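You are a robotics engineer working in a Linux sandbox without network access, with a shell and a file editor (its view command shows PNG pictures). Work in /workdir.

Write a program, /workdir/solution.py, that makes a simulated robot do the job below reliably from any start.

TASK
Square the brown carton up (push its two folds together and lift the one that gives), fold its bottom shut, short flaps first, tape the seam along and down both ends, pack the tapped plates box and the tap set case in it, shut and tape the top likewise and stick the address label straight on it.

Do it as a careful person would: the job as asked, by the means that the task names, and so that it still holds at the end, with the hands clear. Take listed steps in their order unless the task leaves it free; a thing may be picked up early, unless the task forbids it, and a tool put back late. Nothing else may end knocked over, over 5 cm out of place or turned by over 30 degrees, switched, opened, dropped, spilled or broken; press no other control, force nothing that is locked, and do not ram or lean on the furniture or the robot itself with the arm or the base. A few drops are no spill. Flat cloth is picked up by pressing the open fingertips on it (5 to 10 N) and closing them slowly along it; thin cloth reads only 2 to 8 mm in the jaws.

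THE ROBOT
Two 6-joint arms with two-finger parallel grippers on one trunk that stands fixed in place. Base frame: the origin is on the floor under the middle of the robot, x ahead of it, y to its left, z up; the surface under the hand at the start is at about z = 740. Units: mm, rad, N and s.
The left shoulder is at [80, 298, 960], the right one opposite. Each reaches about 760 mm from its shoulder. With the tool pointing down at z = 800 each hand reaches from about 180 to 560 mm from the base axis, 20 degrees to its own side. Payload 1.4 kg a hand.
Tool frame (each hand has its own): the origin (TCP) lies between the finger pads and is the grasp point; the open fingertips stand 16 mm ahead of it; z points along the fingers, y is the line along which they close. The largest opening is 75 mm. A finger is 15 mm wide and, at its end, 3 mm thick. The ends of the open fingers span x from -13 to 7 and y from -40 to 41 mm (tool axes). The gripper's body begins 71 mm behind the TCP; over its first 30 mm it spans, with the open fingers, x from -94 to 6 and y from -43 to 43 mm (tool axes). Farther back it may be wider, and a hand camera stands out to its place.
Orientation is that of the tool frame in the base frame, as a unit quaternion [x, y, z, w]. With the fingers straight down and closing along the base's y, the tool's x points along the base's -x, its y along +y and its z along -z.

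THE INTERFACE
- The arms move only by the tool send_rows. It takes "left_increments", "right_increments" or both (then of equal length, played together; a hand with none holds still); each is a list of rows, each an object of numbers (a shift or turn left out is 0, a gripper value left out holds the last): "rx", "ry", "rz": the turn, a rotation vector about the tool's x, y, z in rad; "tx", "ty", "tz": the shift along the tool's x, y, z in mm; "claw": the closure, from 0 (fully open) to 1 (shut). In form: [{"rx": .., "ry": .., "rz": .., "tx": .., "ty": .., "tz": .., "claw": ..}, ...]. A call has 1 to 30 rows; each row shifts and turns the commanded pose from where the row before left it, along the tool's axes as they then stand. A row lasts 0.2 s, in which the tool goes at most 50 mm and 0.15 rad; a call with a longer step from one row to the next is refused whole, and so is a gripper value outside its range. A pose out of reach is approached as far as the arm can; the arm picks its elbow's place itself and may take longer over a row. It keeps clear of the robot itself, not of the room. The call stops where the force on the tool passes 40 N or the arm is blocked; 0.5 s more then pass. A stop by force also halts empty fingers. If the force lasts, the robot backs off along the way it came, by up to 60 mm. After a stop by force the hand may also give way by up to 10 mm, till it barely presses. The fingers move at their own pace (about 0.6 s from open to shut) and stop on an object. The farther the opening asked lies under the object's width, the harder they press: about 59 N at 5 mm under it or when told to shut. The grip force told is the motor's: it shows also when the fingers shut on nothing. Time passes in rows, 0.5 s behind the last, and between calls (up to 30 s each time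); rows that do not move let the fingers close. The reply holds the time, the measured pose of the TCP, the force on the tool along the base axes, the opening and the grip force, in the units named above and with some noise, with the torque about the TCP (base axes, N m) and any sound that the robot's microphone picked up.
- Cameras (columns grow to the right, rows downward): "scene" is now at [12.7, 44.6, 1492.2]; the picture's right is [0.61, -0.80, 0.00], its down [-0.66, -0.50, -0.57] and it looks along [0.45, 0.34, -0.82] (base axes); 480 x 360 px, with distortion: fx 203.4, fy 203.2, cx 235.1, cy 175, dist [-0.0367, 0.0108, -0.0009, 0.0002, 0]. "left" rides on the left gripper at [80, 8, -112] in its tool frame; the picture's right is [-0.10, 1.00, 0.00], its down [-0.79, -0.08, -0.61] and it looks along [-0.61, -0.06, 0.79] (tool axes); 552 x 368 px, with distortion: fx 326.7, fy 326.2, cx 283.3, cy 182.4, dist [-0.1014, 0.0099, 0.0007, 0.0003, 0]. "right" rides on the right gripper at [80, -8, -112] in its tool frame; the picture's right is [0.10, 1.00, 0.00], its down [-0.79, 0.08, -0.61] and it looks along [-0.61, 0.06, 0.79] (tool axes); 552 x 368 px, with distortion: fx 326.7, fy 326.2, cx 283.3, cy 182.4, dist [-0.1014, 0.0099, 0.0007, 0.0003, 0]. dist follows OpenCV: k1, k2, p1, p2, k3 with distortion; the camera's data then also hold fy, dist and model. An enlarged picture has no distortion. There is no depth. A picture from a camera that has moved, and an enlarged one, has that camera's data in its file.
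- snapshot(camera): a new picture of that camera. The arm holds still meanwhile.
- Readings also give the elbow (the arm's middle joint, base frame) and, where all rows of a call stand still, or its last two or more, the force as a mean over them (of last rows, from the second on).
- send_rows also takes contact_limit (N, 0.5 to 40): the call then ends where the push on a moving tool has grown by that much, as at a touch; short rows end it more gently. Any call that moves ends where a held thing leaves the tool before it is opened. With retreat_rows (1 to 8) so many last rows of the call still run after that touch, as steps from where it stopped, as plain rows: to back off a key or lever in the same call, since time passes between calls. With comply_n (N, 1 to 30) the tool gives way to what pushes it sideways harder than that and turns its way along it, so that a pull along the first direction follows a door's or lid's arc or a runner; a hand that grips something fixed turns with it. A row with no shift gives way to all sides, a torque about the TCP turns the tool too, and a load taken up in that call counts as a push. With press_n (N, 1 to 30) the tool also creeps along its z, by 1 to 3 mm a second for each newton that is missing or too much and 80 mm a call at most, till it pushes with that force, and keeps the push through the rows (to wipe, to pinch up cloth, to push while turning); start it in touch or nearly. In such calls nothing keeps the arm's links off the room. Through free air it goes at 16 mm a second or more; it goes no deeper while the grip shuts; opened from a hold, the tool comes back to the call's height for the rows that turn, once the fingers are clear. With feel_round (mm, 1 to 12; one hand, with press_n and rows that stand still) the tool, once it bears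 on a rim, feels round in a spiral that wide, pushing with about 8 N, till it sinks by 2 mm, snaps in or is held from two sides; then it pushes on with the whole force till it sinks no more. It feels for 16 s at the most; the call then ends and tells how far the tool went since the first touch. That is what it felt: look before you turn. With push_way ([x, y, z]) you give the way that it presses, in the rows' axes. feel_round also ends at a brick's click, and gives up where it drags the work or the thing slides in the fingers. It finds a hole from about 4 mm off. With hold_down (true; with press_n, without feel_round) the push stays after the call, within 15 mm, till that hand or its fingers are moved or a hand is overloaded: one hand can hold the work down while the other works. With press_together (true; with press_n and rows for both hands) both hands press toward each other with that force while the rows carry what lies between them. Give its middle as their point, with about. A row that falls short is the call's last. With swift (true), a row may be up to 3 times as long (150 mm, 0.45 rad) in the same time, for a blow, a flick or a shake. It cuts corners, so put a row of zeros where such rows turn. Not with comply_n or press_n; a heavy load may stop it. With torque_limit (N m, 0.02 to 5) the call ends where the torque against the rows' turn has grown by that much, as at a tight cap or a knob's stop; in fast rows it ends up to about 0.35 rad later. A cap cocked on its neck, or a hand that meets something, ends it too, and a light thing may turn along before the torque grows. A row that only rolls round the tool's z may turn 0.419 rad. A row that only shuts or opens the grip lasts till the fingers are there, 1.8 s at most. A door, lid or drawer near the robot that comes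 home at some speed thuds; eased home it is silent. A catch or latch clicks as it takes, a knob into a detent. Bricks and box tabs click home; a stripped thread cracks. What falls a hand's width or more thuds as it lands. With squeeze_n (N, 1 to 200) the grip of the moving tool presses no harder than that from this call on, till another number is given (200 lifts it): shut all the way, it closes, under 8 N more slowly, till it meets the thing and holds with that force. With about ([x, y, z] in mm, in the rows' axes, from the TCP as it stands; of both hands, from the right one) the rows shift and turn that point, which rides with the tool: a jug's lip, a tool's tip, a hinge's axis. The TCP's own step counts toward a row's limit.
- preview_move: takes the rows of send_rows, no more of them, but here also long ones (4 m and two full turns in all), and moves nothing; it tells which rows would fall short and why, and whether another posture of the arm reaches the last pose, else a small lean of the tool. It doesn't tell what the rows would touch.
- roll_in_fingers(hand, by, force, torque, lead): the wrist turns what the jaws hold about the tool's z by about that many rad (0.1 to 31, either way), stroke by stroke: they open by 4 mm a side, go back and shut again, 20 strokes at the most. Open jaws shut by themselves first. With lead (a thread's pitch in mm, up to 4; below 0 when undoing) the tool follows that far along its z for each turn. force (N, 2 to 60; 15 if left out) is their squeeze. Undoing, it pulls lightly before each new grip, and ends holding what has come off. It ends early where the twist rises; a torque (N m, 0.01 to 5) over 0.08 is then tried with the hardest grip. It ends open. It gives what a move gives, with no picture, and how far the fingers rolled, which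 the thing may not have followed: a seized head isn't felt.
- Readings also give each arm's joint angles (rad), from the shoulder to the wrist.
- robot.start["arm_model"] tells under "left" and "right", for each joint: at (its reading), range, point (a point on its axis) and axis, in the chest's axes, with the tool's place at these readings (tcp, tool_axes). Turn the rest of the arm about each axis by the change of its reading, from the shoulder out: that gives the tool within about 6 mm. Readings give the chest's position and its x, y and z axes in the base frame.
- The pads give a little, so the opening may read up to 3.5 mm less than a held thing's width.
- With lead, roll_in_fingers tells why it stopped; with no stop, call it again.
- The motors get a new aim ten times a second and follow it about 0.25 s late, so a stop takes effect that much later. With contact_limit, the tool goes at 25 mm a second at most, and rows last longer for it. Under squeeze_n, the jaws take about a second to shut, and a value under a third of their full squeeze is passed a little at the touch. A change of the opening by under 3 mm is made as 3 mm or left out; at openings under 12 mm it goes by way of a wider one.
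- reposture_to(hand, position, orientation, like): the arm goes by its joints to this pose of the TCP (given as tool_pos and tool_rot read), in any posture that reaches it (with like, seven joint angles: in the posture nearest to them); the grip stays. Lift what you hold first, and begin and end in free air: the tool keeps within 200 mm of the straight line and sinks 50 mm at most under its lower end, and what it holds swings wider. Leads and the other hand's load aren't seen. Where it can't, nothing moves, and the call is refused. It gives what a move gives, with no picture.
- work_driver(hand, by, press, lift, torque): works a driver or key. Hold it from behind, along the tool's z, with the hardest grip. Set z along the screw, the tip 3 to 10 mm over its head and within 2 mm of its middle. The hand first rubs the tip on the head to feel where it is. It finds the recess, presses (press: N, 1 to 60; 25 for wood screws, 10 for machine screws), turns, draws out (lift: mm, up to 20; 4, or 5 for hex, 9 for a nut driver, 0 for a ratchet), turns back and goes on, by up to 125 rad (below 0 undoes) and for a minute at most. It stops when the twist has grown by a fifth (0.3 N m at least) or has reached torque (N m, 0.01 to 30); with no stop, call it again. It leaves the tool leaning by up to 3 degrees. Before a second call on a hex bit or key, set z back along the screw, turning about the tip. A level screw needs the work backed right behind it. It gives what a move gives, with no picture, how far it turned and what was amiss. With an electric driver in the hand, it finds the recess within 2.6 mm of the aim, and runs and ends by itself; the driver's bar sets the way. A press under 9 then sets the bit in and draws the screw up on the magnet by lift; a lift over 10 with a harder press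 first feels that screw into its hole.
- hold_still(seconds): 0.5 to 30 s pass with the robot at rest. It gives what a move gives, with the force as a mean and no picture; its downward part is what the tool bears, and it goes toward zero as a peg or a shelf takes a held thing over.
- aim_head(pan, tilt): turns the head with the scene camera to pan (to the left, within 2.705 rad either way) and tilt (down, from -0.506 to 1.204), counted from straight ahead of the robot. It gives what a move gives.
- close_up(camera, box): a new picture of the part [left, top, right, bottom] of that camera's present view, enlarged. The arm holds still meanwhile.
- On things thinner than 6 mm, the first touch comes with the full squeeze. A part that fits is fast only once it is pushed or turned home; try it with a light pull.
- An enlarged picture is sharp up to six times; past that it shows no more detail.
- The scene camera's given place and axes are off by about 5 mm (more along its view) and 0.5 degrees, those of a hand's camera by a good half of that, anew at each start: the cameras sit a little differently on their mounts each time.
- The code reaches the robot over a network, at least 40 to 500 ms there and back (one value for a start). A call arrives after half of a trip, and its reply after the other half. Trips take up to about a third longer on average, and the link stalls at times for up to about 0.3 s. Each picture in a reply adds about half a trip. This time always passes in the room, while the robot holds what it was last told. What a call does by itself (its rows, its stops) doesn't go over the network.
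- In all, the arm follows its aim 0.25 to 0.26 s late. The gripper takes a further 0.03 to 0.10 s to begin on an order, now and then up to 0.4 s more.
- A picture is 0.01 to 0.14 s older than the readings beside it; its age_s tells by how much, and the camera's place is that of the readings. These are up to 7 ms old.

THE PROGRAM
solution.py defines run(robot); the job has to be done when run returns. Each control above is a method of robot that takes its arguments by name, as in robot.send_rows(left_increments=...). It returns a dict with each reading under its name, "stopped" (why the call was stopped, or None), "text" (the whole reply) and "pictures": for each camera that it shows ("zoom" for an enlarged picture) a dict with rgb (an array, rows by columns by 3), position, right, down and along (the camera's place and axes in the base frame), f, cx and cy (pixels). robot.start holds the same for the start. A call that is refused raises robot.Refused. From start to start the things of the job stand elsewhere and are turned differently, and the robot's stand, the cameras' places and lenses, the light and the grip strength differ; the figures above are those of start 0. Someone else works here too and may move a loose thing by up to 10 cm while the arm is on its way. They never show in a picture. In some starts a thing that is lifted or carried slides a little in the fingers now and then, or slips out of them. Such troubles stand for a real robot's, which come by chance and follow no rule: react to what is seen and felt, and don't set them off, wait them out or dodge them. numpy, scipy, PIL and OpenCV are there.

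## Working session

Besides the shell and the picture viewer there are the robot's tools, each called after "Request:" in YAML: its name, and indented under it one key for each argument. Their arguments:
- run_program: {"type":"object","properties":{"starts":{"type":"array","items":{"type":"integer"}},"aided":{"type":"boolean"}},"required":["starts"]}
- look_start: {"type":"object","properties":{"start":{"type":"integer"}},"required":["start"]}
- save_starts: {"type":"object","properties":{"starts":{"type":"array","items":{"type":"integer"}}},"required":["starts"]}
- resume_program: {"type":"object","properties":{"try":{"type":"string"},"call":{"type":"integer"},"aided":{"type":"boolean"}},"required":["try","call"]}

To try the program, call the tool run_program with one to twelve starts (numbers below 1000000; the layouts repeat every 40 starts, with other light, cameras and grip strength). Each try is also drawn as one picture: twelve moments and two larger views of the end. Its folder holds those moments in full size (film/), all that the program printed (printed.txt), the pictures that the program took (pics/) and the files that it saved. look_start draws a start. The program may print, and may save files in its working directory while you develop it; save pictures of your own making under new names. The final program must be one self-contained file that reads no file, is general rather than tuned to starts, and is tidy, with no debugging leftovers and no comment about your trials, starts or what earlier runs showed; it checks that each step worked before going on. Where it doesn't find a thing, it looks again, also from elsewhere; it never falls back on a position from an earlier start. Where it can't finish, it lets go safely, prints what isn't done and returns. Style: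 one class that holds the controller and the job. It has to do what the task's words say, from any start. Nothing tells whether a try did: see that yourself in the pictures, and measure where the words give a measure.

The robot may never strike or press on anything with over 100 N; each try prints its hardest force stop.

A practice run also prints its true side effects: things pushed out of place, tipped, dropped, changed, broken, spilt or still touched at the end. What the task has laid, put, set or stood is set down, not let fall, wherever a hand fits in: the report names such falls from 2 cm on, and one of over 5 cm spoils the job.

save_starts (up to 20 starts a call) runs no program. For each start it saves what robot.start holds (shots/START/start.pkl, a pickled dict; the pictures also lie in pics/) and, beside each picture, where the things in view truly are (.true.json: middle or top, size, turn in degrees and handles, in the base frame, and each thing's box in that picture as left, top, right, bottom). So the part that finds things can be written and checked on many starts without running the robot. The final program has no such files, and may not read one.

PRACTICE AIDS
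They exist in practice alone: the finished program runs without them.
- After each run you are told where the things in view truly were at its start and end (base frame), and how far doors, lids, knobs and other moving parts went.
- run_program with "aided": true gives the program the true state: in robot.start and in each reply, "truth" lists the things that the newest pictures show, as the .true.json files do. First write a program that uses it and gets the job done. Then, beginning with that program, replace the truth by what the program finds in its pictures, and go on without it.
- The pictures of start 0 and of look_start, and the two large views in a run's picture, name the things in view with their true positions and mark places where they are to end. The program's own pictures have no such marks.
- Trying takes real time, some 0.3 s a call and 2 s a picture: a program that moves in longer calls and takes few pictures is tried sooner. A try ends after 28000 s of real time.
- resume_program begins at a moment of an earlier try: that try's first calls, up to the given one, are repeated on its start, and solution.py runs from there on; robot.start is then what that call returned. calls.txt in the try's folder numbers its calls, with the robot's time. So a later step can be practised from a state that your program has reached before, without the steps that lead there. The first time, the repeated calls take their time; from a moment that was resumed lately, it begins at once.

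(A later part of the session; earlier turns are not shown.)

```bash
cd /workdir && cat prog/10_geometry.py prog/15_poses.py
```

```text
"""Squares a flat carton up, tapes its bottom, packs two items, tapes its top and labels it.

Lengths are in mm, forces in N, joint angles in rad and all other angles in degrees.
A pose is a 4 x 4 matrix; a solid is a list of boxes, each a pose with its three half sizes.
"""
import itertools

import cv2
import numpy as np
from scipy.ndimage import (binary_dilation, binary_erosion, binary_fill_holes, binary_opening,
                           distance_transform_edt, map_coordinates)
from scipy.optimize import least_squares
from scipy.spatial.distance import cdist
from scipy.spatial.transform import Rotation

L, R = 'left', 'right'
SIDE = {L: 1, R: -1}
OTHER = {L: R, R: L}
TABLE = 740.0
AHEAD, LEFT, UP = np.eye(3)
CORNERS = np.array(list(itertools.product((-1, 1), repeat=3)))
EDGES = np.argwhere(np.triu(CORNERS @ CORNERS.T == 1))


# Geometry

def vec(*parts):
    return np.array(parts, float)


def norm(v):
    return np.linalg.norm(v, axis=-1)


def cross(a, b):
    return a[..., (1, 2, 0)] * b[..., (2, 0, 1)] - a[..., (2, 0, 1)] * b[..., (1, 2, 0)]


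def unit(v):
    return np.asarray(v, float) / norm(v)


def sin(angle):
    return np.sin(np.radians(angle))


def cos(angle):
    return np.cos(np.radians(angle))


def bearing(v):
    return np.degrees(np.arctan2(v[1], v[0]))


def wrapped(angle, period=360):
    return (angle + period / 2) % period - period / 2


def rx(angle):
    c, s = cos(angle), sin(angle)
    return np.array([[1, 0, 0], [0, c, -s], [0, s, c]])


def ry(angle):
    c, s = cos(angle), sin(angle)
    return np.array([[c, 0, s], [0, 1, 0], [-s, 0, c]])


def rz(angle):
    c, s = cos(angle), sin(angle)
    return np.array([[c, -s, 0], [s, c, 0], [0, 0, 1]])


def turn(degrees):
    return cv2.Rodrigues(np.radians(degrees))[0]


def rotvec(rot):
    return Rotation.from_matrix(rot[:3, :3]).as_rotvec()


def pose(place=(0, 0, 0), rot=np.eye(3)):
    T = np.eye(4)
    T[:3, 3], T[:3, :3] = place, rot
    return T


def nudge(shift_and_turn):
    return pose(shift_and_turn[:3], turn(shift_and_turn[3:]))


def inv(T):
    return pose(-T[:3, :3].T @ T[:3, 3], T[:3, :3].T)


def at(T, points):
    return np.asarray(points, float) @ T[:3, :3].T + T[:3, 3]


def shifted(T, by):
    return pose(T[:3, 3] + by, T[:3, :3])


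def between(A, B, part):
    return pose(A[:3, 3] + part * (B[:3, 3] - A[:3, 3]), A[:3, :3] @ turn(np.degrees(rotvec(inv(A) @ B)) * part))


def axes(z, x):
    """Tool orientation with the fingers along z and the camera's side toward x."""
    z = unit(z)
    x = unit(x - np.dot(x, z) * z)
    return np.column_stack([x, cross(z, x), z])


def placed(T, solid):
    return [(T @ B, half) for B, half in solid]


def corners(solid):
    return np.array([at(B, CORNERS * half) for B, half in solid])


def balls_of(solid, step=20):
    """Points all through a solid, as balls without a radius."""
    grids = [at(B, list(itertools.product(*[np.linspace(-h, h, 2 + int(2 * h / step)) for h in half])))
             for B, half in solid]
    return np.pad(np.vstack(grids), ((0, 0), (0, 1)))


def gap(balls, solid):
    """The least distance of balls (x, y, z, radius) from a solid; below 0 where they reach into it."""
    frames, halves = np.array([B for B, _ in solid]), np.array([half for _, half in solid])
    out = abs((balls[:, :3] - frames[:, None, :3, 3]) @ frames[:, :3, :3]) - halves[:, None]
    return (norm(np.maximum(out, 0)) + np.minimum(out.max(-1), 0) - balls[:, 3]).min()


# The arms

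JOINT_LOW = vec(-2.58, -1.535, 0.035, -1.535, -1.535, -2.059)
JOINT_HIGH = vec(2.58, 2.059, 3.054, 1.535, 1.535, 2.059)
UPPER_ARM, FOREARM, FOREARM_BEND = 264.0, np.hypot(245.0, 60.0), np.arctan2(60.0, 245.0)
STIFFNESS = vec(250, 250, 250, 14, 13, 9) * 1000  # of the motors, N mm a rad
SAG = np.radians(vec(0, 0.04, 0.04, 0.35, 0.35, 0)) / 1000  # of the links behind the motors, rad a N mm
TIP, CAMERA = vec(0, 0, 15), vec(80, 0, -112)
OPEN_TIPS = np.array([(6.7, -39, 16), (6.7, 39, 16)])


def base(hand):
    return vec(60, 300 * SIDE[hand], 960)


def arm_points(hand, q):
    """Shoulder, elbow, the wrist's pitch and yaw joints, and the tool's pose."""
    d = np.degrees(q)
    M = rz(d[0])
    shoulder = base(hand) + 20 * M[:, 0]
    M = M @ ry(d[1])
    elbow = shoulder + UPPER_ARM * M[:, 2]
    M = M @ ry(d[2] - 90)
    pitch = elbow + M @ vec(245, 0, 60)
    M = M @ ry(d[3])
    yaw = pitch + 74 * M[:, 0]
    M = M @ rz(d[4]) @ rx(d[5])
    return shoulder, elbow, pitch, yaw, pose(yaw + M @ vec(166.3, 0, -44), M @ ry(90))


def fk(hand, q):
    return arm_points(hand, q)[4]


def ik(hand, T):
    """Joint angles for a tool pose; out of reach, the elbow is straight."""
    wrist = at(T, (-44, 0, -166.3)) - base(hand)
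    q0 = np.arctan2(wrist[1], wrist[0])
    M = rz(-np.degrees(q0)) @ T[:3, :3] @ ry(-90)
    slope = np.arctan2(-M[2, 0], M[0, 0])
    r, z = np.hypot(wrist[0], wrist[1]) - 20 - 74 * np.cos(slope), wrist[2] + 74 * np.sin(slope)
    bend = np.arccos(np.clip((r * r + z * z - UPPER_ARM ** 2 - FOREARM ** 2) / (2 * UPPER_ARM * FOREARM), -1, 1))
    q1 = np.arctan2(r, z) - np.arctan2(FOREARM * np.sin(bend), UPPER_ARM + FOREARM * np.cos(bend))
    q2 = bend + FOREARM_BEND
    return vec(q0, q1, q2, slope - q1 - q2 + np.pi / 2, np.arcsin(np.clip(M[1, 0], -1, 1)),
               np.arctan2(-M[1, 2], M[1, 1]))


def torques(hand, q, point, force):
    """Joint torques with which the arm puts a force on the world at a point."""
    shoulder, elbow, pitch, yaw, T = arm_points(hand, q)
    side = vec(-np.sin(q[0]), np.cos(q[0]), 0)
    origins = np.array([base(hand), shoulder, elbow, pitch, yaw, yaw])
    joints = np.array([UP, side, side, side, cross(unit(yaw - pitch), side), T[:3, 2]])
    return (joints * cross(point - origins, force)).sum(1)


def sag(hand, q):
    """How far each link hangs behind its motor under the arm's own weight."""
    arm = 14 * (2 * UPPER_ARM * np.sin(q[1]) + FOREARM * np.sin(q[1] + q[2] - FOREARM_BEND))
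    return SAG * (torques(hand, q, at(fk(hand, q), (-42, 0, -123)), UP * 14) - arm * np.eye(6)[1])


def loaded(hand, T, *loads):
    """The command under which the soft arm stands at T while it exerts the loads (point, force)."""
    q = ik(hand, T)
    return fk(hand, q + sum(torques(hand, q, point, force) for point, force in loads) * (1 / STIFFNESS + SAG))


def tip_pose(point, rot, tip=TIP):
    return pose(point - rot @ tip, rot)


def eased(hand, T, tip=TIP):
    """The pose, leant outward about a fingertip as far as the arm needs to reach it in comfort."""
    point = at(T, tip)
    side = unit(cross(point - base(hand), UP))
    for lean in range(60):
        leant = tip_pose(point, turn(side * lean) @ T[:3, :3], tip)
        q = ik(hand, leant)
        if q[2] > 0.7 and q[3] < 1.42:
            break
    return leant


FINGER = np.array([(x, y, z, 0)
                   for z, back, thick in ((15, -5, 2), (0, -17, 4.5), (-13, -28, 7), (-28, -42, 15),
                                          (-42, -55, 22), (-56, -97, 30))
                   for x in np.linspace(back, 7, 2 + (7 - back) // 24) for y in (0, thick)])
PALM = np.array([(x, y, -84, 15) for x in (-81, -56, -32, -7) for y in (-31, 0, 31)]
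                + [(-44, 0, z, 30) for z in (-115, -135, -155)] + [(-85, 0, -108, 14)]
                + [(x, 0, -125, 5) for x in range(-5, 75, 12)] + [(87, 0, -122, 19)])
RAIL = [(pose((-44, 0, -80)), vec(52, 46, 12))]


def arm_balls(hand, q, opening):
    """The arm and its hand as balls, the fingers first."""
    shoulder, elbow, pitch, yaw, T = arm_points(hand, q)
    finger = FINGER + (0, opening / 2, 0, 0)
    tool = np.vstack([finger, finger * (1, -1, 1, 1), PALM])
    tool[:, :3] = at(T, tool[:, :3])
    side = vec(-np.sin(q[0]), np.cos(q[0]), 0)
    back = cross(unit(yaw - pitch), side)
    links = ([(*(yaw + back * k), 37) for k in (0, 30, 55)] + [(*(pitch + side * k), 33) for k in (-15, 15)]
             + [(*((pitch + yaw) / 2 + back * 30), 30)]
             + [(*point, 36) for point in np.linspace(elbow, pitch, 8)]
             + [(*point, 42) for point in np.linspace(shoulder, elbow, 7)[2:]])
    return np.vstack([tool, links])


# The things. Each has a state that begins with x, y and yaw.

ROBOT = [(pose((0, 0, 600)), vec(148, 400, 293)), (pose((-110, 0, 1200)), vec(110, 110, 400))]
TABLE_TOP = [(pose((500, 0, TABLE - 50)), vec(600, 1200, 50))]
ITEMS = {'tap set case': vec(125, 50, 28), 'tapped plates box': vec(100, 52, 45)}
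ITEM_WEIGHT = 1.5
LABEL, LABEL_LEVEL = vec(114, 76, 0.2), 815.0
LEAFLET_LEAN = 31
HALF_LENGTH, HALF_WIDTH, LONG_HINGE, SHORT_HINGE, FLAP, CARD = 102, 72, 46, 42, 70, 3.6
HALF_FLAT = 172
LONG_REST = 53  # the fold to which a long flap springs back
# The carton's state goes on with its roll about its length (0 standing), its shear (88 when flat) and
# the folds of the flaps at the end that is up when it stands, and at the other.
ROLL, SHEAR, UPPER, LOWER = 3, 4, slice(5, 9), slice(9, 13)
FAR_LONG, NEAR_LONG, LEFT_SHORT, RIGHT_SHORT = range(4)


def form(roll=0, shear=0, upper=0, lower=0):
    return np.r_[roll, shear, np.ones(4) * upper, np.ones(4) * lower]


def on_table(state, height=0.0):
    return pose((state[0], state[1], TABLE + height), rz(state[2]))


def carton_frame(state):
    """The middle of the walls, with x across the carton, y along it and z toward its upper end."""
    lying = max(HALF_WIDTH * cos(state[SHEAR]), 4.5) + CARD / 2
    standing = LONG_HINGE + max(FLAP * cos(state[LOWER][0]), CARD / 2)
    return on_table(state, lying if state[ROLL] else standing) @ pose(rot=ry(state[ROLL]))


def walls(shear):
    """For each wall its pose in the carton's frame, with x outward, its half length and its half height."""
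    length, width = vec(HALF_LENGTH, HALF_WIDTH) - 2 * (1 - cos(shear))
    across = vec(max(width * cos(shear), 4.5), width * sin(shear), 0)
    return [(pose(across), length, LONG_HINGE), (pose(-across, rz(180)), length, LONG_HINGE),
            (pose(LEFT * length, rz(90 + shear)), width, SHORT_HINGE),
            (pose(-LEFT * length, rz(270 + shear)), width, SHORT_HINGE)]


def hinge(state, flap):
    """The middle of an upper flap's crease, with x out of the carton."""
    wall, _, height = walls(state[SHEAR])[flap]
    return carton_frame(state) @ wall @ pose(UP * height)


def carton_solid(state):
    solid = []
    for (wall, half, height), upper, lower in zip(walls(state[SHEAR]), state[UPPER], state[LOWER]):
        solid.append((wall, vec(CARD / 2, half, height)))
        for end, fold in ((1, upper), (-1, lower)):
            flap = wall @ pose(UP * end * height, ry(-end * fold)) @ pose(UP * end * FLAP / 2)
            solid.append((flap, vec(CARD / 2, half - 3, FLAP / 2)))
    return placed(carton_frame(state), solid)


# The gun's frame lies in its roller, with x along the handle and y toward the side of the roll.
ROLLER, TAPE_ROLL, GUN_MIDDLE, GUN_WEIGHT = 12, vec(-109, 58, 0), vec(-120, 48, 0), 4.0
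GUN_HANDLE = [(pose((-235, 33, 0)), vec(64, 11, 15))]
GUN_HUB = [(pose(TAPE_ROLL + UP * 25, rz(angle)), vec(35, 9.4, 0.5)) for angle in range(0, 180, 30)]
GUN_HEAD = ([(pose(), vec(12, 12, 27)), (pose((-40, 25, 0)), vec(32, 22, 28))]
            + [(pose(TAPE_ROLL, rz(angle)), vec(54, 22, 27)) for angle in range(0, 180, 45)])


def gun_frame(state):
    """For the gun lying on the table; its state gives the middle of the roll."""
    return on_table(state, 29) @ pose(-TAPE_ROLL)


def leaflet_frame(state):
    """The middle of the sheet, with z out of its face; its state gives the middle of its foot."""
    return on_table(state, 3) @ pose(rot=ry(LEAFLET_LEAN - 90)) @ pose((150, 0, 0))


def shape(name, state):
    """The part of a thing that is known by its colour."""
    if name == 'carton':
        return carton_solid(state)
    if name == 'gun':
        return placed(gun_frame(state), GUN_HANDLE + GUN_HUB)
    if name == 'label':
        return [(on_table(state, LABEL_LEVEL - TABLE), LABEL / 2)]
    if name == 'leaflet':
        return [(leaflet_frame(state), vec(148.5, 210, 1))]
    return [(on_table(state, ITEMS[name][2] / 2), ITEMS[name] / 2)]


def bulk(name, state):
    """The room that a thing takes, with its feeder or stand."""
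    if name == 'gun':
        return placed(gun_frame(state), GUN_HANDLE + GUN_HEAD)
    if name == 'label':
        return shape(name, state) + [(on_table(state) @ pose((26, 0, 37)), vec(59, 60, 37))]
    if name == 'leaflet':
        return [(leaflet_frame(state) @ pose((0, 0, -40)), vec(150, 210, 41))]
    return shape(name, state)



def frame(name, state):
    return gun_frame(state) if name == 'gun' else shape(name, state)[0][0]


LOADS = {name: balls_of(solid, 30)[:, :3] for name, solid in [
    ('gun', GUN_HANDLE + GUN_HEAD), ('label', [(pose(), LABEL / 2)]),
    *((name, [(pose(), size / 2)]) for name, size in ITEMS.items())]}


# How the hands meet the things

PACKED = {'tap set case': (30, 14), 'tapped plates box': (-28, -17)}  # place across the carton, lean of the hand
GRIP_WIDTH = {'gun': 22, **{name: size[1] for name, size in ITEMS.items()}}


def item_grip(name, end, offset, pitch=0):
    """The tool's pose in an item's frame, off its middle and pitched toward the camera's side."""
    height = ITEMS[name][2]
    point = vec(offset, 0, height / 2 - min(height / 2 - 1, 20))
    return pose(rot=rz(end)) @ tip_pose(point, axes((-sin(pitch), 0, -cos(pitch)), AHEAD))


def in_carton(state, name, lift=0):
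    """An item's frame over its place in the carton, tilted so that the hand clears the flaps."""
    (across, lean), (_, half_width, half_height) = PACKED[name], ITEMS[name] / 2
    height = 8 + half_height * cos(lean) + half_width * abs(sin(lean))
    return on_table(state, height + lift) @ pose((across, 27, 0), ry(-lean) @ rz(90))


def gun_grip(along, pitch, end):
    """The tool's pose in the gun's frame; at the end 180 the camera's side is toward the roller."""
    return pose((along - 235, 33, -3), axes((sin(pitch), 0, -cos(pitch)), -AHEAD) @ rz(end))


CARRYING_GRIPS = [gun_grip(35, pitch, end) for end in (0, 180) for pitch in (0, 15, -15, 30)]
TAPING_GRIP = gun_grip(42, 28, 180)


def lid(state):
    """The middle of the standing carton's upper face, with y along the seam."""
    return carton_frame(state) @ pose(UP * (LONG_HINGE + CARD / 2))


def gun_on(state, along, height, slope):
    """The gun's frame in the plane of the seam; its handle rises at a slope toward the end where the tape ends."""
    return lid(state) @ pose((0, along, height), axes(-AHEAD, vec(0, -cos(slope), -sin(slope))))


def seam_hold(state, height, force=0):
    """The left hand's open fingertips on both long flaps."""
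    T = eased(L, lid(state) @ tip_pose(vec(0, 55, height), axes((0, -0.5, -0.87), LEFT)))
    return loaded(L, T, (at(T, TIP), -UP * force))


def side_hold(state, back, force=0):
    """The left hand's open fingertips on the far long flap, out of the gun's way."""
    T = lid(state) @ tip_pose(vec(53, 30, 1), rz(17) @ axes((-sin(33), 0, -cos(33)), UP), vec(-4, 0, 15 + back))
    return loaded(L, T, (at(T, TIP), -UP * force))


def end_outlook(state):
    """The pose from which the right hand's camera sees the end that is turned away from the robot."""
    eye = vec(-160, -185, 125)
    return lid(state) @ tip_pose(eye, axes(vec(0, -HALF_LENGTH, -30) - eye, UP) @ rz(150) @ ry(22), CAMERA)


def label_grip(pitch, side):
    """The tool's pose in the label's frame: the fingers above and below its near edge, the camera to a side."""
    return tip_pose(vec(14 - LABEL[0] / 2, 0, 0), axes((cos(pitch), 0, -sin(pitch)), LEFT * side))


def label_place(state):
    """The label's frame on the carton: lengthwise on one half of the top, as the leaflet shows it."""
    return lid(state) @ pose((24, 0, 0), rz(-90))


def laying(state, side, angle, back=0):
    """The left hand with the label, which rises at an angle from its far edge on the carton."""
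    return label_place(state) @ pose((99 - 99 * cos(angle) - back, 0, 4 + 99 * sin(angle))) @ label_grip(26, side)


def dabbing(state, along, across=0, height=0, force=0):
    """The right hand's shut fingertips on the label."""
    T = eased(R, label_place(state) @ tip_pose(vec(along, across, height + 4), axes((-0.3, 0.4, -0.87), -LEFT)))
    return loaded(R, T, (at(T, TIP), -UP * force))


def edge_holds(state, station, spare, heights):
    """Shut fingertips on the table at both folds of the flat carton, to slide it."""
    return {hand: eased(hand, on_table(state) @ tip_pose(vec(station, side * (HALF_FLAT + spare), height),
                                                         axes((0, -0.1 * side, -1), -AHEAD)))
            for (hand, side), height in zip(SIDE.items(), np.ones(2) * heights)}


def fold_holds(state, angle=0, radius=120, back=0, height=0):
    """Shut fingertips at the lying carton's folds: the left one a stop, the right one raising its wall."""
    C = on_table(state, height) @ pose((-10, (HALF_WIDTH - 2) * sin(state[SHEAR]), 0))
    point = vec(0, -HALF_LENGTH - radius * cos(angle), radius * sin(angle))
    return {L: C @ tip_pose(vec(0, HALF_LENGTH + 5 + back, 2), axes((0, -sin(52), -cos(52)), -AHEAD) @ ry(-20)),
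            R: eased(R, C @ tip_pose(point, axes((0, 0.3 - angle / 900, -1), -AHEAD)))}


def fold_squeeze(state, height, tilt, force):
    """The right hand pushing along the flat carton, which is tilted up about its left fold."""
    along = rz(state[2]) @ (0, cos(tilt), -sin(tilt))
    point = at(on_table(state, height), (-10, HALF_FLAT + 3, 0)) - along * (2 * HALF_FLAT + 2)
    return loaded(R, eased(R, tip_pose(point, rz(state[2]) @ axes((0, 0.3, -1), -AHEAD))), (point, along * force))


def wall_pinch(point, yaw, spare=0, force=0):
    """Shut fingertips on both end walls, to slide the carton. The right one is higher, which keeps it square."""
    poses = {}
    for hand, side in SIDE.items():
        inward = rz(yaw) @ LEFT * -side
        tip = point - inward * (HALF_LENGTH + 1.5 + spare) - UP * side * 5
        rot = axes((0, -side * sin(50), -cos(50)), -AHEAD)
        rot = rz(0.65 * yaw) @ rot if yaw * side > 0 else rot @ rz(yaw / 2)
        corner = vec(6 * np.clip(rot[:, 0] @ inward * 10, -1, 1), 0, 15)
        poses[hand] = loaded(hand, eased(hand, tip_pose(tip, rot, corner)), (tip, inward * force))
    return poses


def wall_grip(point, yaw, roll, spare=0, force=0):
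    """Shut fingertips nearly square to both end walls, where their pads grip; rolled about the line between them."""
    poses = {}
    for hand, side in SIDE.items():
        inward = rz(yaw) @ LEFT * -side
        tip = point - inward * (HALF_LENGTH + 3 + spare) - UP * side * 3
        arm = bearing(tip - inward * 178 + AHEAD * 40 - base(hand))
        heading = side * max(side * yaw, side * arm - 1)
        rot = rz(heading) @ axes((0, -side * sin(79), -cos(79)), -AHEAD) @ rz(-side * roll)
        poses[hand] = loaded(hand, tip_pose(tip, rot), (tip, inward * force))
    return poses


def facing(x, y):
    """The x, y and yaw of a carton that both hands can grip so at a place."""
    return vec(x, y, bearing((x - base(L)[0], y)))


def across_hinge(hand, H, tilt, lean):
    """Orientation of fingers that close across a hinge, tilted outward and leant back toward their arm."""
    along = H[:3, 1] * np.sign(H[:3, 1] @ {L: (0.25, -1, 0), R: (1, 0.4, 0)}[hand])
    return axes((-H[:3, 0] * sin(tilt) - UP * cos(tilt)) * cos(lean) + along * sin(lean), -along)


def flap_pinch(hand, H, height, out=0):
    """Fingers astride a standing flap."""
    return eased(hand, tip_pose(at(H, (out, 0, height)), across_hinge(hand, H, 0, 24)))


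def short_pinches(state, hands, height):
    return {hand: flap_pinch(hand, hinge(state, {L: LEFT_SHORT, R: RIGHT_SHORT}[hand]), height) for hand in hands}


def flap_point(H, angle):
    """The point of a flap's outer face that is pushed, and the way of the push."""
    flap = H @ pose(rot=ry(-angle))
    return at(flap, (CARD / 2, 0, np.interp(angle, (40, 90), (55, 45)))), -flap[:3, 0]


def on_flap(hand, H, angle, opening=70, tilt=28, lean=0, force=0):
    """The inner one of two open fingers on a flap's outer face."""
    point, way = flap_point(H, angle)
    rot = across_hinge(hand, H, tilt, lean)
    tip = vec(0, -np.sign(rot[:, 1] @ H[:3, 0]) * (opening / 2 + 2), 15)
    return loaded(hand, eased(hand, tip_pose(point, rot, tip), tip), (point, way * force))


def astride(H, angle, opening):
    """The left hand astride the far long flap, with its inner finger on the short flap of a hinge."""
    rot = H[:3, :3] @ axes((-sin(8), 0, -cos(8)), AHEAD)
    return tip_pose(flap_point(H, angle)[0], rot, (-3, -opening / 2, 15))


def together(poses):
    return {hand: [pair[hand] for pair in poses] for hand in poses[0]}
```

```bash
cd /workdir && cat prog/20_vision.py prog/40_look.py prog/50_handling.py
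```

```text
# Pictures

def project(picture, points):
    local = at(inv(picture['pose']), points)
    xy = local[..., :2] / np.maximum(local[..., 2:], 1)
    r2 = np.minimum((xy ** 2).sum(-1, keepdims=True), 2.5)
    k1, k2, p1, p2 = picture['dist'][:4]
    bent = xy * (1 + r2 * (k1 + r2 * k2) + 2 * xy @ [[p2], [p1]]) + r2 * vec(p2, p1)
    return picture['middle'] + picture['focus'] * bent


def on_plane(picture, pixels, plane):
    """Where the rays through pixels of an enlarged picture meet the x-y plane of a pose."""
    xy = (np.asarray(pixels) - picture['middle']) / picture['focus']
    rot, origin = picture['pose'][:3, :3], picture['pose'][:3, 3]
    rays = xy @ rot[:, :2].T + rot[:, 2]
    return origin + rays * ((plane[:3, 3] - origin) @ plane[:3, 2] / (rays @ plane[:3, 2]))[..., None]


def sample(image, pixels, outside=np.nan):
    return map_coordinates(image, [pixels[..., 1], pixels[..., 0]], order=1, cval=outside)


def silhouette(picture, solid, margin=0):
    mask = np.zeros(picture['rgb'].shape[:2], np.uint8)
    for B, half in solid:
        pixels = np.clip(project(picture, at(B, CORNERS * (half + margin))), -9999, 9999)
        cv2.fillConvexPoly(mask, cv2.convexHull(np.int32(pixels.round())), 1)
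    return mask > 0


def border(mask):
    return mask & ~binary_erosion(mask)


def discs(picture, balls, margin):
    mask = np.zeros(picture['rgb'].shape[:2], np.uint8)
    radii = (balls[:, 3] + margin) * picture['focus'][0] / np.maximum(at(inv(picture['pose']), balls[:, :3])[:, 2], 200)
    for middle, radius in zip(project(picture, balls[:, :3]).astype(int).tolist(), radii):
        cv2.circle(mask, middle, int(radius), 1, -1)
    return mask > 0


def table_colour(picture):
    """The colour that grey has in this light."""
    pixels = picture['rgb'][silhouette(picture, [(pose((520, 50, TABLE)), vec(220, 520, 1))])] + 1.0
    return pixels[np.argsort(pixels[:, 0] / pixels[:, 2])][len(pixels) // 10:len(pixels) // 2].mean(0)


def channels(picture, grey):
    return np.log(cv2.GaussianBlur(picture['rgb'] / grey, (0, 0), 0.7) + 0.15).transpose(2, 0, 1)


def colour_mask(picture, name, grey):
    red, green, blue = channels(picture, grey)
    mask = {'carton': (red - blue > 0.34) & (red - green < 0.65), 'gun': red - green > 0.65,
            'tap set case': blue - red > 0.22}[name]
    return binary_opening(binary_fill_holes(mask & ~picture['hidden']), iterations=2)


def tape_shows(picture, grey, points, across):
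    """Whether all the points are of a deeper orange than the card on both sides of them."""
    red, green, _ = channels(picture, grey)
    tape, card = (np.median([sample(red - green, project(picture, points + across * side)) for side in sides], 0)
                  for sides in ((-12, -6, 0, 6, 12), (-52, -46, -40, 40, 46, 52)))
    return np.all(tape - card > 0.045)


def spread(points, states):
    """Points of a thing at the origin, carried to each of many states."""
    x, y, yaw = states.T.reshape(3, -1, *[1] * (points.ndim - 1))
    flat = (points[..., 0] + 1j * points[..., 1]) * np.exp(1j * np.radians(yaw)) + x + 1j * y
    return np.stack(np.broadcast_arrays(flat.real, flat.imag, points[..., 2]), -1)


def search(score, middle, span, step, radius):
    """The x, y and yaw within a span round the middle that score best, from coarse to fine; and that score."""
    scale = vec(1, 1, np.degrees(1 / radius))
    ranges = [np.linspace(m - s, m + s, 1 + int(np.ceil(2 * s / d))) for m, s, d in zip(middle, span, step * scale)]
    states = np.stack(np.meshgrid(*ranges), -1).reshape(-1, 3)
    while True:
        scores = np.concatenate([score(states[first:first + 4000], step) for first in range(0, len(states), 4000)])
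        states = states[np.argsort(-scores)[:30]]
        if step < 0.6:
            return states[0], scores.max()
        step /= 2
        states = (states[:, None] + np.array(list(np.ndindex(3, 3, 3))) * step * scale - step * scale).reshape(-1, 3)
        states = np.unique(states.round(3), axis=0)


def find_bright(picture, box, middle, span):
    """Where the outline of a box, given at the origin, is brighter inside than outside; and how well, up to 1."""
    B, half = box
    image = np.where(picture['hidden'], np.nan, cv2.GaussianBlur(np.log(picture['rgb'].mean(-1) + 15), (0, 0), 0.8))
    normals = np.array([AHEAD, LEFT, -AHEAD, -LEFT])[:, None]
    pixel = norm(vec(*middle[:2], TABLE) - picture['pose'][:3, 3]) / picture['focus'][0]

    def score(states, step):
        rim = normals + np.roll(normals, 1, 0) * np.linspace(-0.85, 0.85, 4 if step > 8 else 12)[:, None]
        contrast, band = 0, max(0.8 * step, pixel, half.max() / 35)
        for level in (UP, -UP)[:1 + int(half[2] > 5)]:
            inner, outer = (spread(at(B, (rim + level) * half + normals * side * band), states) for side in (-1, 1))
            seen = level[2] > 0 or ((outer - inner) * (picture['pose'][:3, 3] - inner)).sum(-1) > 0
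            contrast += seen * (sample(image, project(picture, inner)) - sample(image, project(picture, outer)))
        sides = np.nan_to_num(contrast / (abs(contrast) + 0.08), nan=0.2).mean(-1)
        return 0.7 * sides.mean(-1) + 0.3 * sides.min(-1)

    return search(score, middle, span, 11, norm(half))


def shading_fit(picture, plates):
    """How much of the light and shade on a carton its plates explain, up to 1."""
    rows, columns = np.argwhere(silhouette(picture, plates) & ~picture['hidden'])[::7].T
    if len(rows) < 50:
        return 0
    depths = [np.where(silhouette(picture, [(B, half)])[rows, columns],
                       norm(on_plane(picture, np.c_[columns, rows], B @ pose(rot=ry(90))) - picture['pose'][:3, 3]), np.inf)
              for B, half in plates]
    plate, light = np.argmin(depths, 0), np.log(picture['rgb'][rows, columns].mean(1) + 20)
    means = np.bincount(plate, light) / np.maximum(np.bincount(plate), 1)
    return 1 - (light - means[plate]).var() / light.var()


def find_coloured(picture, mask, solid, middle, span):
    """About where a solid, given at the origin, lies within a mask."""
    points = balls_of(solid, 25)[:, :3]
    points = np.random.default_rng(0).permutation(points)[:120]
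    image = cv2.GaussianBlur(np.where(picture['hidden'], 0.5, mask), (0, 0), 2)

    def score(states, step):
        return sample(image, project(picture, spread(points, states)), 0.3).mean(-1)

    return search(score, middle, span, 20, norm(points[:, :2]).max())[0]


def fit_outline(picture, mask, solid_of, state, freedom):
    """The state near a given one whose solid has the mask's outline; and how well they agree, up to 1."""
    pixel = norm(vec(*state[:2], TABLE) - picture['pose'][:3, 3]) / picture['focus'][0]
    unseen = np.pad(binary_dilation(picture['hidden'], iterations=2)[2:-2, 2:-2], 2, constant_values=True)
    outside = distance_transform_edt(~(mask | unseen))
    rim = np.argwhere(border(mask) & ~unseen & silhouette(picture, solid_of(state), 35))[:, ::-1]
    rim = rim[::1 + len(rim) // 300]
    free = np.flatnonzero(freedom)
    shares = np.linspace(0, 1, 4)[:, None, None, None]

    def changed(change):
        return state + np.bincount(free, change * freedom[free], len(state))

    def misfit(change):
        pixels = project(picture, corners(solid_of(changed(change))))
        depths = []
        for box in pixels:
            hull = box[cv2.convexHull(np.float32(box), returnPoints=False)[:, 0]]
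            normals = (np.roll(hull, -1, 0) - hull)[:, ::-1] * (1, -1)
            depths.append(((rim @ normals.T - (hull * normals).sum(1)) / (norm(normals) + 1e-9)).max(1))
        edges = pixels[:, EDGES[:, 0]] * shares + pixels[:, EDGES[:, 1]] * (1 - shares)
        beyond = np.maximum(sample(outside, edges, 0).ravel() - 0.5, 0)
        return np.r_[(np.min(depths, 0) + 0.5) * pixel, 0.5 * beyond * pixel, 3 * change]

    change = np.zeros(len(free))
    for loss in ('soft_l1', 'cauchy'):
        change = least_squares(misfit, change, loss=loss, f_scale=2, xtol=1e-3, ftol=1e-4, max_nfev=25).x
    solid = solid_of(changed(change))
    model = silhouette(picture, solid) & ~unseen
    spilt = mask & silhouette(picture, solid, 35) & ~binary_fill_holes(silhouette(picture, solid, 2)) & ~unseen
    outline = border(binary_fill_holes(silhouette(picture, solid))) & ~unseen
    met = (distance_transform_edt(~border(mask))[outline] * pixel < 4).sum() / max(outline.sum(), 20)
    return changed(change), (met + (model & mask).sum() / max((model | spilt).sum(), 50)) / 2


def matches(reference, picture, plane, half, pitch, reach):
    """Points of a printed plane as the reference shows them, and their pixels in another picture."""
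    patch, border = 12, 12 + reach
    corner = -half[:2] - (border + patch) * pitch
    grid = np.stack(np.meshgrid(*[np.arange(c, -c, pitch) for c in corner], 0), -1)[:, :, 0]
    flats = [sample(np.log(np.float32(p['rgb'][..., 2]) + 15), project(p, at(plane, grid)), 5)
             for p in (reference, picture)]
    known, seen = (cv2.GaussianBlur(flat, (0, 0), 1.3) - cv2.GaussianBlur(flat, (0, 0), 5) for flat in flats)
    inside = np.pad(np.ones(np.subtract(known.shape, 2 * (border + patch)), np.uint8), border + patch)
    features = cv2.goodFeaturesToTrack(known, 120, 0.02, 12, mask=inside, blockSize=9)
    pairs = []
    for x, y in [] if features is None else features[:, 0].astype(int):
        likeness = cv2.matchTemplate(seen[y - border:y + border + 1, x - border:x + border + 1],
                                     known[y - patch:y + patch + 1, x - patch:x + patch + 1], cv2.TM_CCOEFF_NORMED)
        _, best, _, (i, j) = cv2.minMaxLoc(likeness)
        if best > (0.85 if pitch < 2 else 0.6) and 0 < min(i, j) and max(i, j) < 2 * reach:
            before, after = likeness[(j, j - 1), (i - 1, i)], likeness[(j, j + 1), (i + 1, i)]
            peak = vec(i, j) - reach + (before - after) / (2 * (before + after - 2 * best) - 1e-9)
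            pairs.append([(x, y), peak + (x, y)])
    pairs = np.reshape(pairs, (-1, 2, 2))
    if len(pairs) > 8:
        pairs = pairs[cv2.findHomography(pairs[:, 0], pairs[:, 1], cv2.RANSAC, 2)[1].ravel() > 0]
    points = at(plane, np.pad(corner + pairs * pitch, ((0, 0), (0, 0), (0, 1))))
    return points[:, 0], project(picture, points[:, 1])


def sighting(sheet, picture, rounds):
    """Pixels of a printed sheet (picture, plane, half sizes), and the same in a hand's picture."""
    reference, plane, half = sheet

    def moved(change):
        return dict(picture, pose=picture['pose'] @ nudge(change))

    for pitch, reach in rounds:
        points, pixels = matches(reference, picture, plane, half, pitch, reach)
        if len(points) < 5:
            return None
        picture = moved(least_squares(lambda change: np.r_[(project(moved(change), points) - pixels).ravel(),
                                                           change / 3], np.zeros(6)).x)
    return project(reference, points), pixels


def fingertips(pictures):
    """Pixels of the open fingers' tips, from pictures of one hand that have their pose in its frame."""
    steady = np.percentile([picture['rgb'].mean(-1) for picture in pictures], 70, axis=0)
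    tips = []
    for x, y in project(pictures[0], OPEN_TIPS).astype(int) - 25:
        window = steady[y:y + 60, x:x + 50]
        rows, columns = np.nonzero(binary_opening(window < (np.percentile(window, 3) + np.median(window)) / 2))
        tips.append((x + columns[rows < rows.min() + 3].mean(), y + rows.min() - 0.5))
    return np.array(tips)


# How far things usually are from where they are read: six joints, or a shift and a turn.
USUAL_ERRORS = {'scene camera': (5, 5, 8, 0.5, 0.5, 0.5), 'leaflet': (0, 0, 20, 5, 5, 0),
                **{hand + ' base': (4, 4, 4, 1, 1, 0) for hand in SIDE},
                **{hand + ' joints': (1, 1, 1, 3, 3, 3) for hand in SIDE},
                **{hand + ' camera': (2, 2, 3, 0.3, 0.3, 0.3) for hand in SIDE}}
PLAY = np.radians([0.05, 0.05, 0.05, 0.2, 0.2, 0.35])


def stand(hand, errors):
    return pose(base(hand)) @ nudge(errors[hand + ' base']) @ pose(-base(hand))


def true_tool(hand, q, errors):
    """The pose of the tool at the motors' readings q."""
    return stand(hand, errors) @ fk(hand, q + np.radians(errors[hand + ' joints']) - sag(hand, q))


def adjustment(sheets, views):
    """The errors of the arms and of the cameras' mounts under which all views of the sheets agree."""
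    pictures = {hand: [view['picture'] for view in views if view['hand'] == hand] for hand in SIDE}
    if min(map(len, pictures.values())) < 3:
        raise RuntimeError("the hands' cameras do not see the leaflet")
    tips = {hand: fingertips(pictures[hand]) for hand in SIDE}

    def errors_of(shares):
        return dict(zip(USUAL_ERRORS, shares.reshape(-1, 6) * list(USUAL_ERRORS.values())))

    def miss(view, errors, played=0):
        hand, picture = view['hand'], view['picture']
        camera = true_tool(hand, view['joints'] + played, errors) @ picture['pose'] @ nudge(errors[hand + ' camera'])
        misses = []
        for name, (there, here) in view['seen'].items():
            reference, plane, _ = sheets[name]
            points = on_plane(dict(reference, pose=reference['given'] @ nudge(errors['scene camera'])), there,
                              plane @ nudge(errors.get(name, np.zeros(6))))
            misses.append((project(dict(picture, pose=camera), points) - here) * 9 / np.sqrt(len(here) + 30))
        return np.concatenate(misses, None)

    def misfit(shares):
        errors = errors_of(shares)
        misses = [project(dict(first, pose=first['pose'] @ nudge(errors[hand + ' camera'])), OPEN_TIPS) - tips[hand]
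                  for hand, (first, *_) in pictures.items()]
        for view, effect in zip(views, effects):
            whole = miss(view, errors)
            played = np.linalg.solve(effect @ effect.T + np.eye(6), effect @ whole)
            misses += [whole - played @ effect, played]
        misses = np.concatenate(misses, None)
        return np.r_[misses / (1 + misses ** 2) ** 0.25, shares]

    shares = np.zeros(6 * len(USUAL_ERRORS))
    for _ in range(2):
        guess = errors_of(shares)
        effects = [[miss(view, guess, step) for step in np.diag(PLAY)] - miss(view, guess) for view in views]
        fit = least_squares(misfit, shares, ftol=1e-2)
        shares = fit.x
    if fit.cost > 40 * len(views):
        raise RuntimeError('the cameras do not agree')
    return errors_of(shares)


# Where each thing is sought (middle and span of x, y and yaw), and the things that look like it.
SOUGHT = {'leaflet': (vec(610, -50, 0), (130, 250, 14), ()),
          'label': (vec(560, 150, 0), (210, 300, 70), ('leaflet',)),
          'gun': (vec(480, -290, 100), (240, 230, 180), ()),
          'carton': (np.r_[420, -70, 15, form(90, 88)], (170, 220, 85), ('gun',)),
          'tap set case': (vec(450, 160, 0), (230, 460, 90), ('label',)),
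          'tapped plates box': (vec(450, 160, 0), (230, 460, 90), ('leaflet', 'label', 'tap set case'))}

    # Looking

    def picture(self, camera, box=None):
        """A new picture, with the camera's true pose and the part that the arms hide."""
        if box:
            shot = self.call('close_up', camera=camera, box=box)['pictures']['zoom']
        else:
            shot = self.call('snapshot', camera=camera)['pictures'][camera]
        given = pose(shot['position'], np.column_stack([shot['right'], shot['down'], shot['along']]))
        picture = {'rgb': np.asarray(shot['rgb']), 'given': given, 'pose': given @ nudge(self.errors[camera + ' camera']),
                   'focus': vec(shot['f'], shot.get('fy', shot['f'])), 'middle': vec(shot['cx'], shot['cy']),
                   'dist': shot.get('dist', np.zeros(5))}
        if camera == 'scene':
            return dict(picture, hidden=discs(picture, np.vstack([self.balls(hand) for hand in SIDE]), 16))
        picture['pose'] = self.tool(camera) @ inv(self.read_pose(camera)) @ picture['pose']
        hidden = np.zeros(picture['rgb'].shape[:2], np.uint8)
        for finger in np.split(self.balls(camera)[:2 * len(FINGER), :3], 2):
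            outline = project(picture, finger[:, None] + 2 * CORNERS).reshape(-1, 2)
            cv2.fillConvexPoly(hidden, cv2.convexHull(np.int32(outline)), 1)
        return dict(picture, hidden=(hidden > 0) | silhouette(picture, placed(self.tool(camera), RAIL)))

    def view(self, points, margin=40):
        """An enlarged picture of the scene camera that holds the points."""
        pixels = project(self.scene, np.reshape(points, (-1, 1, 3)) + CORNERS * (margin, margin, 0)).reshape(-1, 2)
        size = vec(*self.scene['rgb'].shape[1::-1])
        half = size / 2 * np.clip((np.ptp(pixels, axis=0) / size).max(), 1 / 6, 1)
        middle = np.clip((pixels.min(0) + pixels.max(0)) / 2, half, size - half)
        return self.picture('scene', np.r_[middle - half, middle + half].round().astype(int).tolist())

    def spot(self, name, picture, middle, span, freedom=()):
        """A thing's state from a picture, within a span round the middle, and how well it fits."""
        alike = sum((bulk(other, self.things[other]) for other in SOUGHT[name][2] if other in self.things), [])
        hidden = picture['hidden'] | silhouette(picture, alike)
        if name == 'carton':
            hidden |= discs(picture, self.drawings, 4)
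        picture = dict(picture, hidden=hidden)
        solid = shape(name, np.r_[0, 0, 0, middle[3:]])
        if name in ('leaflet', 'label', 'tapped plates box'):
            state, fit = find_bright(picture, solid[0], middle, span)
            return state, fit + 0.25
        mask = colour_mask(picture, name, self.grey)
        guesses = [np.r_[find_coloured(picture, mask, solid, middle[:3], span), middle[3:]]] + [middle] * int(span[0] < 30)
        return max((fit_outline(picture, mask, lambda state: shape(name, state), guess, np.r_[30, 30, 15, freedom])
                    for guess in guesses), key=lambda pair: pair[1])

    def overview(self):
        return self.view([(220, -500, TABLE), (220, 520, TABLE), (760, 0, 1020)], 10)

    def find(self, name, forms=None, freedom=()):
        """Seeks a thing where it should be, then all over the table and from several turns of the head.
        A lying carton has nearly the outline of a standing one, so its shading decides between those."""
        def closely(*states):
            picture = self.view(corners(shape(name, states[0])))
            seen = [self.spot(name, picture, state, (20, 20, 10), freedom) for state in states]
            return [(state, fit, fit + (shading_fit(picture, carton_solid(state)) if shaded else 0))
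                    for state, fit in seen if fit > 0.7]

        self.stand_clear()
        middle, span, _ = SOUGHT[name]
        forms = forms or [self.things.get(name, middle)[3:]]
        shaded = len({tuple(rest[:1]) for rest in forms}) > 1
        found = closely(*(np.r_[self.things[name][:3], rest] for rest in forms)) if name in self.things else []
        for pan, enough in ((0, 0.88 + shaded), (0.3, 0), (-0.3, 0)):
            if any(fit > enough for _, fit, _ in found):
                break
            self.turn_head(pan)
            overview = self.overview()
            for rest, side in itertools.product(forms, (-0.5, 0.5)):
                sector = np.r_[middle[:3] + UP * span * side, rest]
                state = self.spot(name, overview, sector, vec(1, 1, 0.5) * span)[0]
                state[2] = middle[2] + wrapped(state[2] - middle[2], 360 if name == 'gun' else 180)
                found += closely(state)
        self.turn_head(0)
        if not found:
            raise RuntimeError(f'the {name} is not to be seen')
        self.things[name] = max(found, key=lambda sight: sight[2])[0]
        return self.things[name]

    def still_there(self, name, camera='scene'):
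        """Whether a thing is where it was last seen. A hand's camera also sharpens that place."""
        before = self.things[name]
        picture = self.view(corners(shape(name, before))) if camera == 'scene' else self.picture(camera)
        state, fit = self.spot(name, picture, before, (12, 12, 8))
        if fit < 0.75 or norm((state - before)[:3] * (1, 1, 1.5)) > 10:
            return False
        if camera != 'scene':
            self.things[name] = state
        return True

    def approach(self, name, plan, opening, camera='scene'):
        """Takes hands to the poses that a plan gives for a thing's state, and anew if it is moved meanwhile.
        Where it cannot be told with the hands there, a second clear look at the same place decides."""
        confirmed = False
        for _ in range(4):
            state = self.things[name]
            for hand, T in plan(state).items():
                self.travel(hand, eased(hand, T), opening)
            if self.still_there(name, camera) or confirmed:
                return self.things[name]
            confirmed = norm((self.find(name) - state)[:3]) < 5
        raise RuntimeError(f'the {name} does not stay where it is seen')

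    def turn_head(self, pan):
        if pan != self.pan:
            self.call('aim_head', pan=pan, tilt=0.95)
            self.pan, self.scene = pan, self.picture('scene')

    def survey(self):
        self.turn_head(0)
        self.stand_clear()
        overview = self.overview()
        self.grey = table_colour(overview)
        leaflet = shape('leaflet', self.find('leaflet'))
        brown = np.argwhere(colour_mask(overview, 'carton', self.grey) & silhouette(overview, leaflet))[:, ::-1]
        self.drawings = np.pad(on_plane(overview, brown, leaflet[0][0]), ((0, 0), (0, 1)))
        for name in list(SOUGHT)[1:]:
            self.find(name)

    def outlooks(self, hand, plane, count):
        """Poses from which a hand's camera sees the middle of a plane, each unlike the others."""
        solid, poses = self.obstacles() + TABLE_TOP, []
        for _ in range(1000):
            eye = self.random.uniform((200, -100, 880), (560, 420, 1160)) * (1, SIDE[hand], 1)
            sight = unit(plane[:3, 3] - eye)
            T = tip_pose(eye, axes(sight, AHEAD) @ rz(self.random.uniform(0, 360)) @ ry(24), CAMERA)
            if (sight @ plane[:3, 2] < -0.55 and 150 < norm(plane[:3, 3] - eye) < 480 and self.slack(hand, T) > 10
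                    and gap(self.balls(hand, T, 75), solid) > 55):
                poses.append(T)
        if len(poses) <= count:
            return poses
        joints = np.array([ik(hand, T) for T in poses]) * (2, 2, 2, 1.5, 1.5, 0.7)
        chosen = [np.argmax(norm(joints - joints.mean(0)))]
        while len(chosen) < count:
            chosen.append(np.argmax(cdist(joints, joints[chosen]).min(1)))
        return [poses[k] for k in chosen]

    def views_from(self, hand, T, sheets):
        """What a hand's camera sees of the printed sheets from a pose."""
        self.travel(hand, T, 75)
        self.wait(0.5)
        picture, read = self.picture(hand), self.read_pose(hand)
        rounds = ((3, 36), (1.5, 8), (1, 5)) if len(sheets) == 1 else ((1.2, 16), (0.8, 5))
        seen = {name: pixels for name, sheet in sheets.items() if (pixels := sighting(sheet, picture, rounds))}
        return [{'hand': hand, 'joints': ik(hand, read), 'seen': seen,
                 'picture': dict(picture, pose=inv(read) @ picture['given'])}] if seen else []

    def calibrate(self):
        """Finds the errors of the arms and the cameras' mounts from printed things that all the cameras see."""
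        self.survey()
        sheets, views = {}, []
        for tour in ({'leaflet': 7}, {'label': 4, 'tap set case': 4}):
            for name in tour:
                B, half = shape(name, self.things[name])[0]
                sheets[name] = self.view(corners([(B, half)]), 15), B @ pose(UP * half[2]), half - 8
            for hand in SIDE:
                poses = [T for name, count in tour.items() for T in self.outlooks(hand, sheets[name][1], count)]
                for T in sorted(poses, key=lambda T: ik(hand, T)[5]):
                    views += self.views_from(hand, T, sheets)
                self.stand_clear(hand)
            self.errors = adjustment(sheets, views)
            self.survey()

    # Picking and placing

    def pick(self, hand, name, grips):
        """Lifts a thing by the handiest of some grips, and gives the state in which it lay."""
        def above(state):
            nonlocal grip
            grip = max(grips, key=lambda grip: self.grip_room(hand, name, state, grip))
            if self.grip_room(hand, name, state, grip) < -10:
                raise RuntimeError(f'the {name} is out of reach')
            return {hand: shifted(frame(name, state) @ grip @ pose((30, 0, 0)), UP * 80)}

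        width, grip = GRIP_WIDTH[name], None
        opening = min(width + 30, 72)
        for _ in range(3):
            F = frame(name, self.approach(name, above, 75, hand))
            self.move({hand: [eased(hand, shifted(F @ grip, UP * 45)), F @ grip]}, 70, {hand: opening})
            if 0.45 * width < self.grip(hand, 0, 200 if name == 'gun' else 22) < width + 3:
                self.held[hand] = name, grip
                state = self.things.pop(name)
                self.lifted[hand] = self.holding(hand, shifted(F, UP * 35))
                self.move({hand: self.lifted[hand]}, 90)
                return state
            self.grip(hand, opening)
            self.move({hand: eased(hand, shifted(F @ grip, UP * 60))})
            self.find(name)
        raise RuntimeError(f'the {name} cannot be gripped')

    def grip_room(self, hand, name, state, grip):
        T = frame(name, state) @ grip
        return min(self.room(hand, [T, shifted(T, UP * 55)], GRIP_WIDTH[name] + 20, self.obstacles(name)), 16)

    def holding(self, hand, F, force=(0, 0, 0)):
        """The command that puts the frame of what a hand holds at F, pushing there with a force."""
        name, grip = self.held[hand]
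        weight = (at(F, GUN_MIDDLE), UP * GUN_WEIGHT) if name == 'gun' else (F[:3, 3], UP * ITEM_WEIGHT)
        return loaded(hand, F @ grip, weight, (F[:3, 3], vec(*force)))

    def put(self, hand, state):
        """Sets what a hand holds down on the table."""
        name = self.held[hand][0]
        F = frame(name, state)
        self.travel(hand, self.holding(hand, shifted(F, UP * 35)))
        self.move({hand: self.holding(hand, shifted(F, UP * 10))}, 90)
        self.move({hand: F @ self.held[hand][1]}, 30)
        self.grip(hand, self.opening(hand) + 20)
        del self.held[hand]
        self.things[name] = state
        self.move({hand: shifted(self.aim(hand), UP * 55)})

    def parking_place(self, name, zone):
        """A place at the left for the item in the left hand, clear of a zone of balls."""
        others = self.obstacles()

        def merit(state):
            solid = shape(name, state)
            return min(gap(zone, solid) - 30, gap(balls_of(solid), others) - 30,
                       self.grip_room(L, name, state, self.held[L][1])) - abs(state[1]) / 200

        return max((vec(x, y, yaw) for y in range(300, 541, 40) for x in (360, 400, 440) for yaw in (0, 180)), key=merit)

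    def park(self, name, zone):
        self.pick(L, name, [item_grip(name, end, offset, pitch) for offset in (0, 20, -20)
                            for pitch in (0, 15, -15, 30) for end in (0, 180)])
        self.put(L, self.parking_place(name, zone))
```

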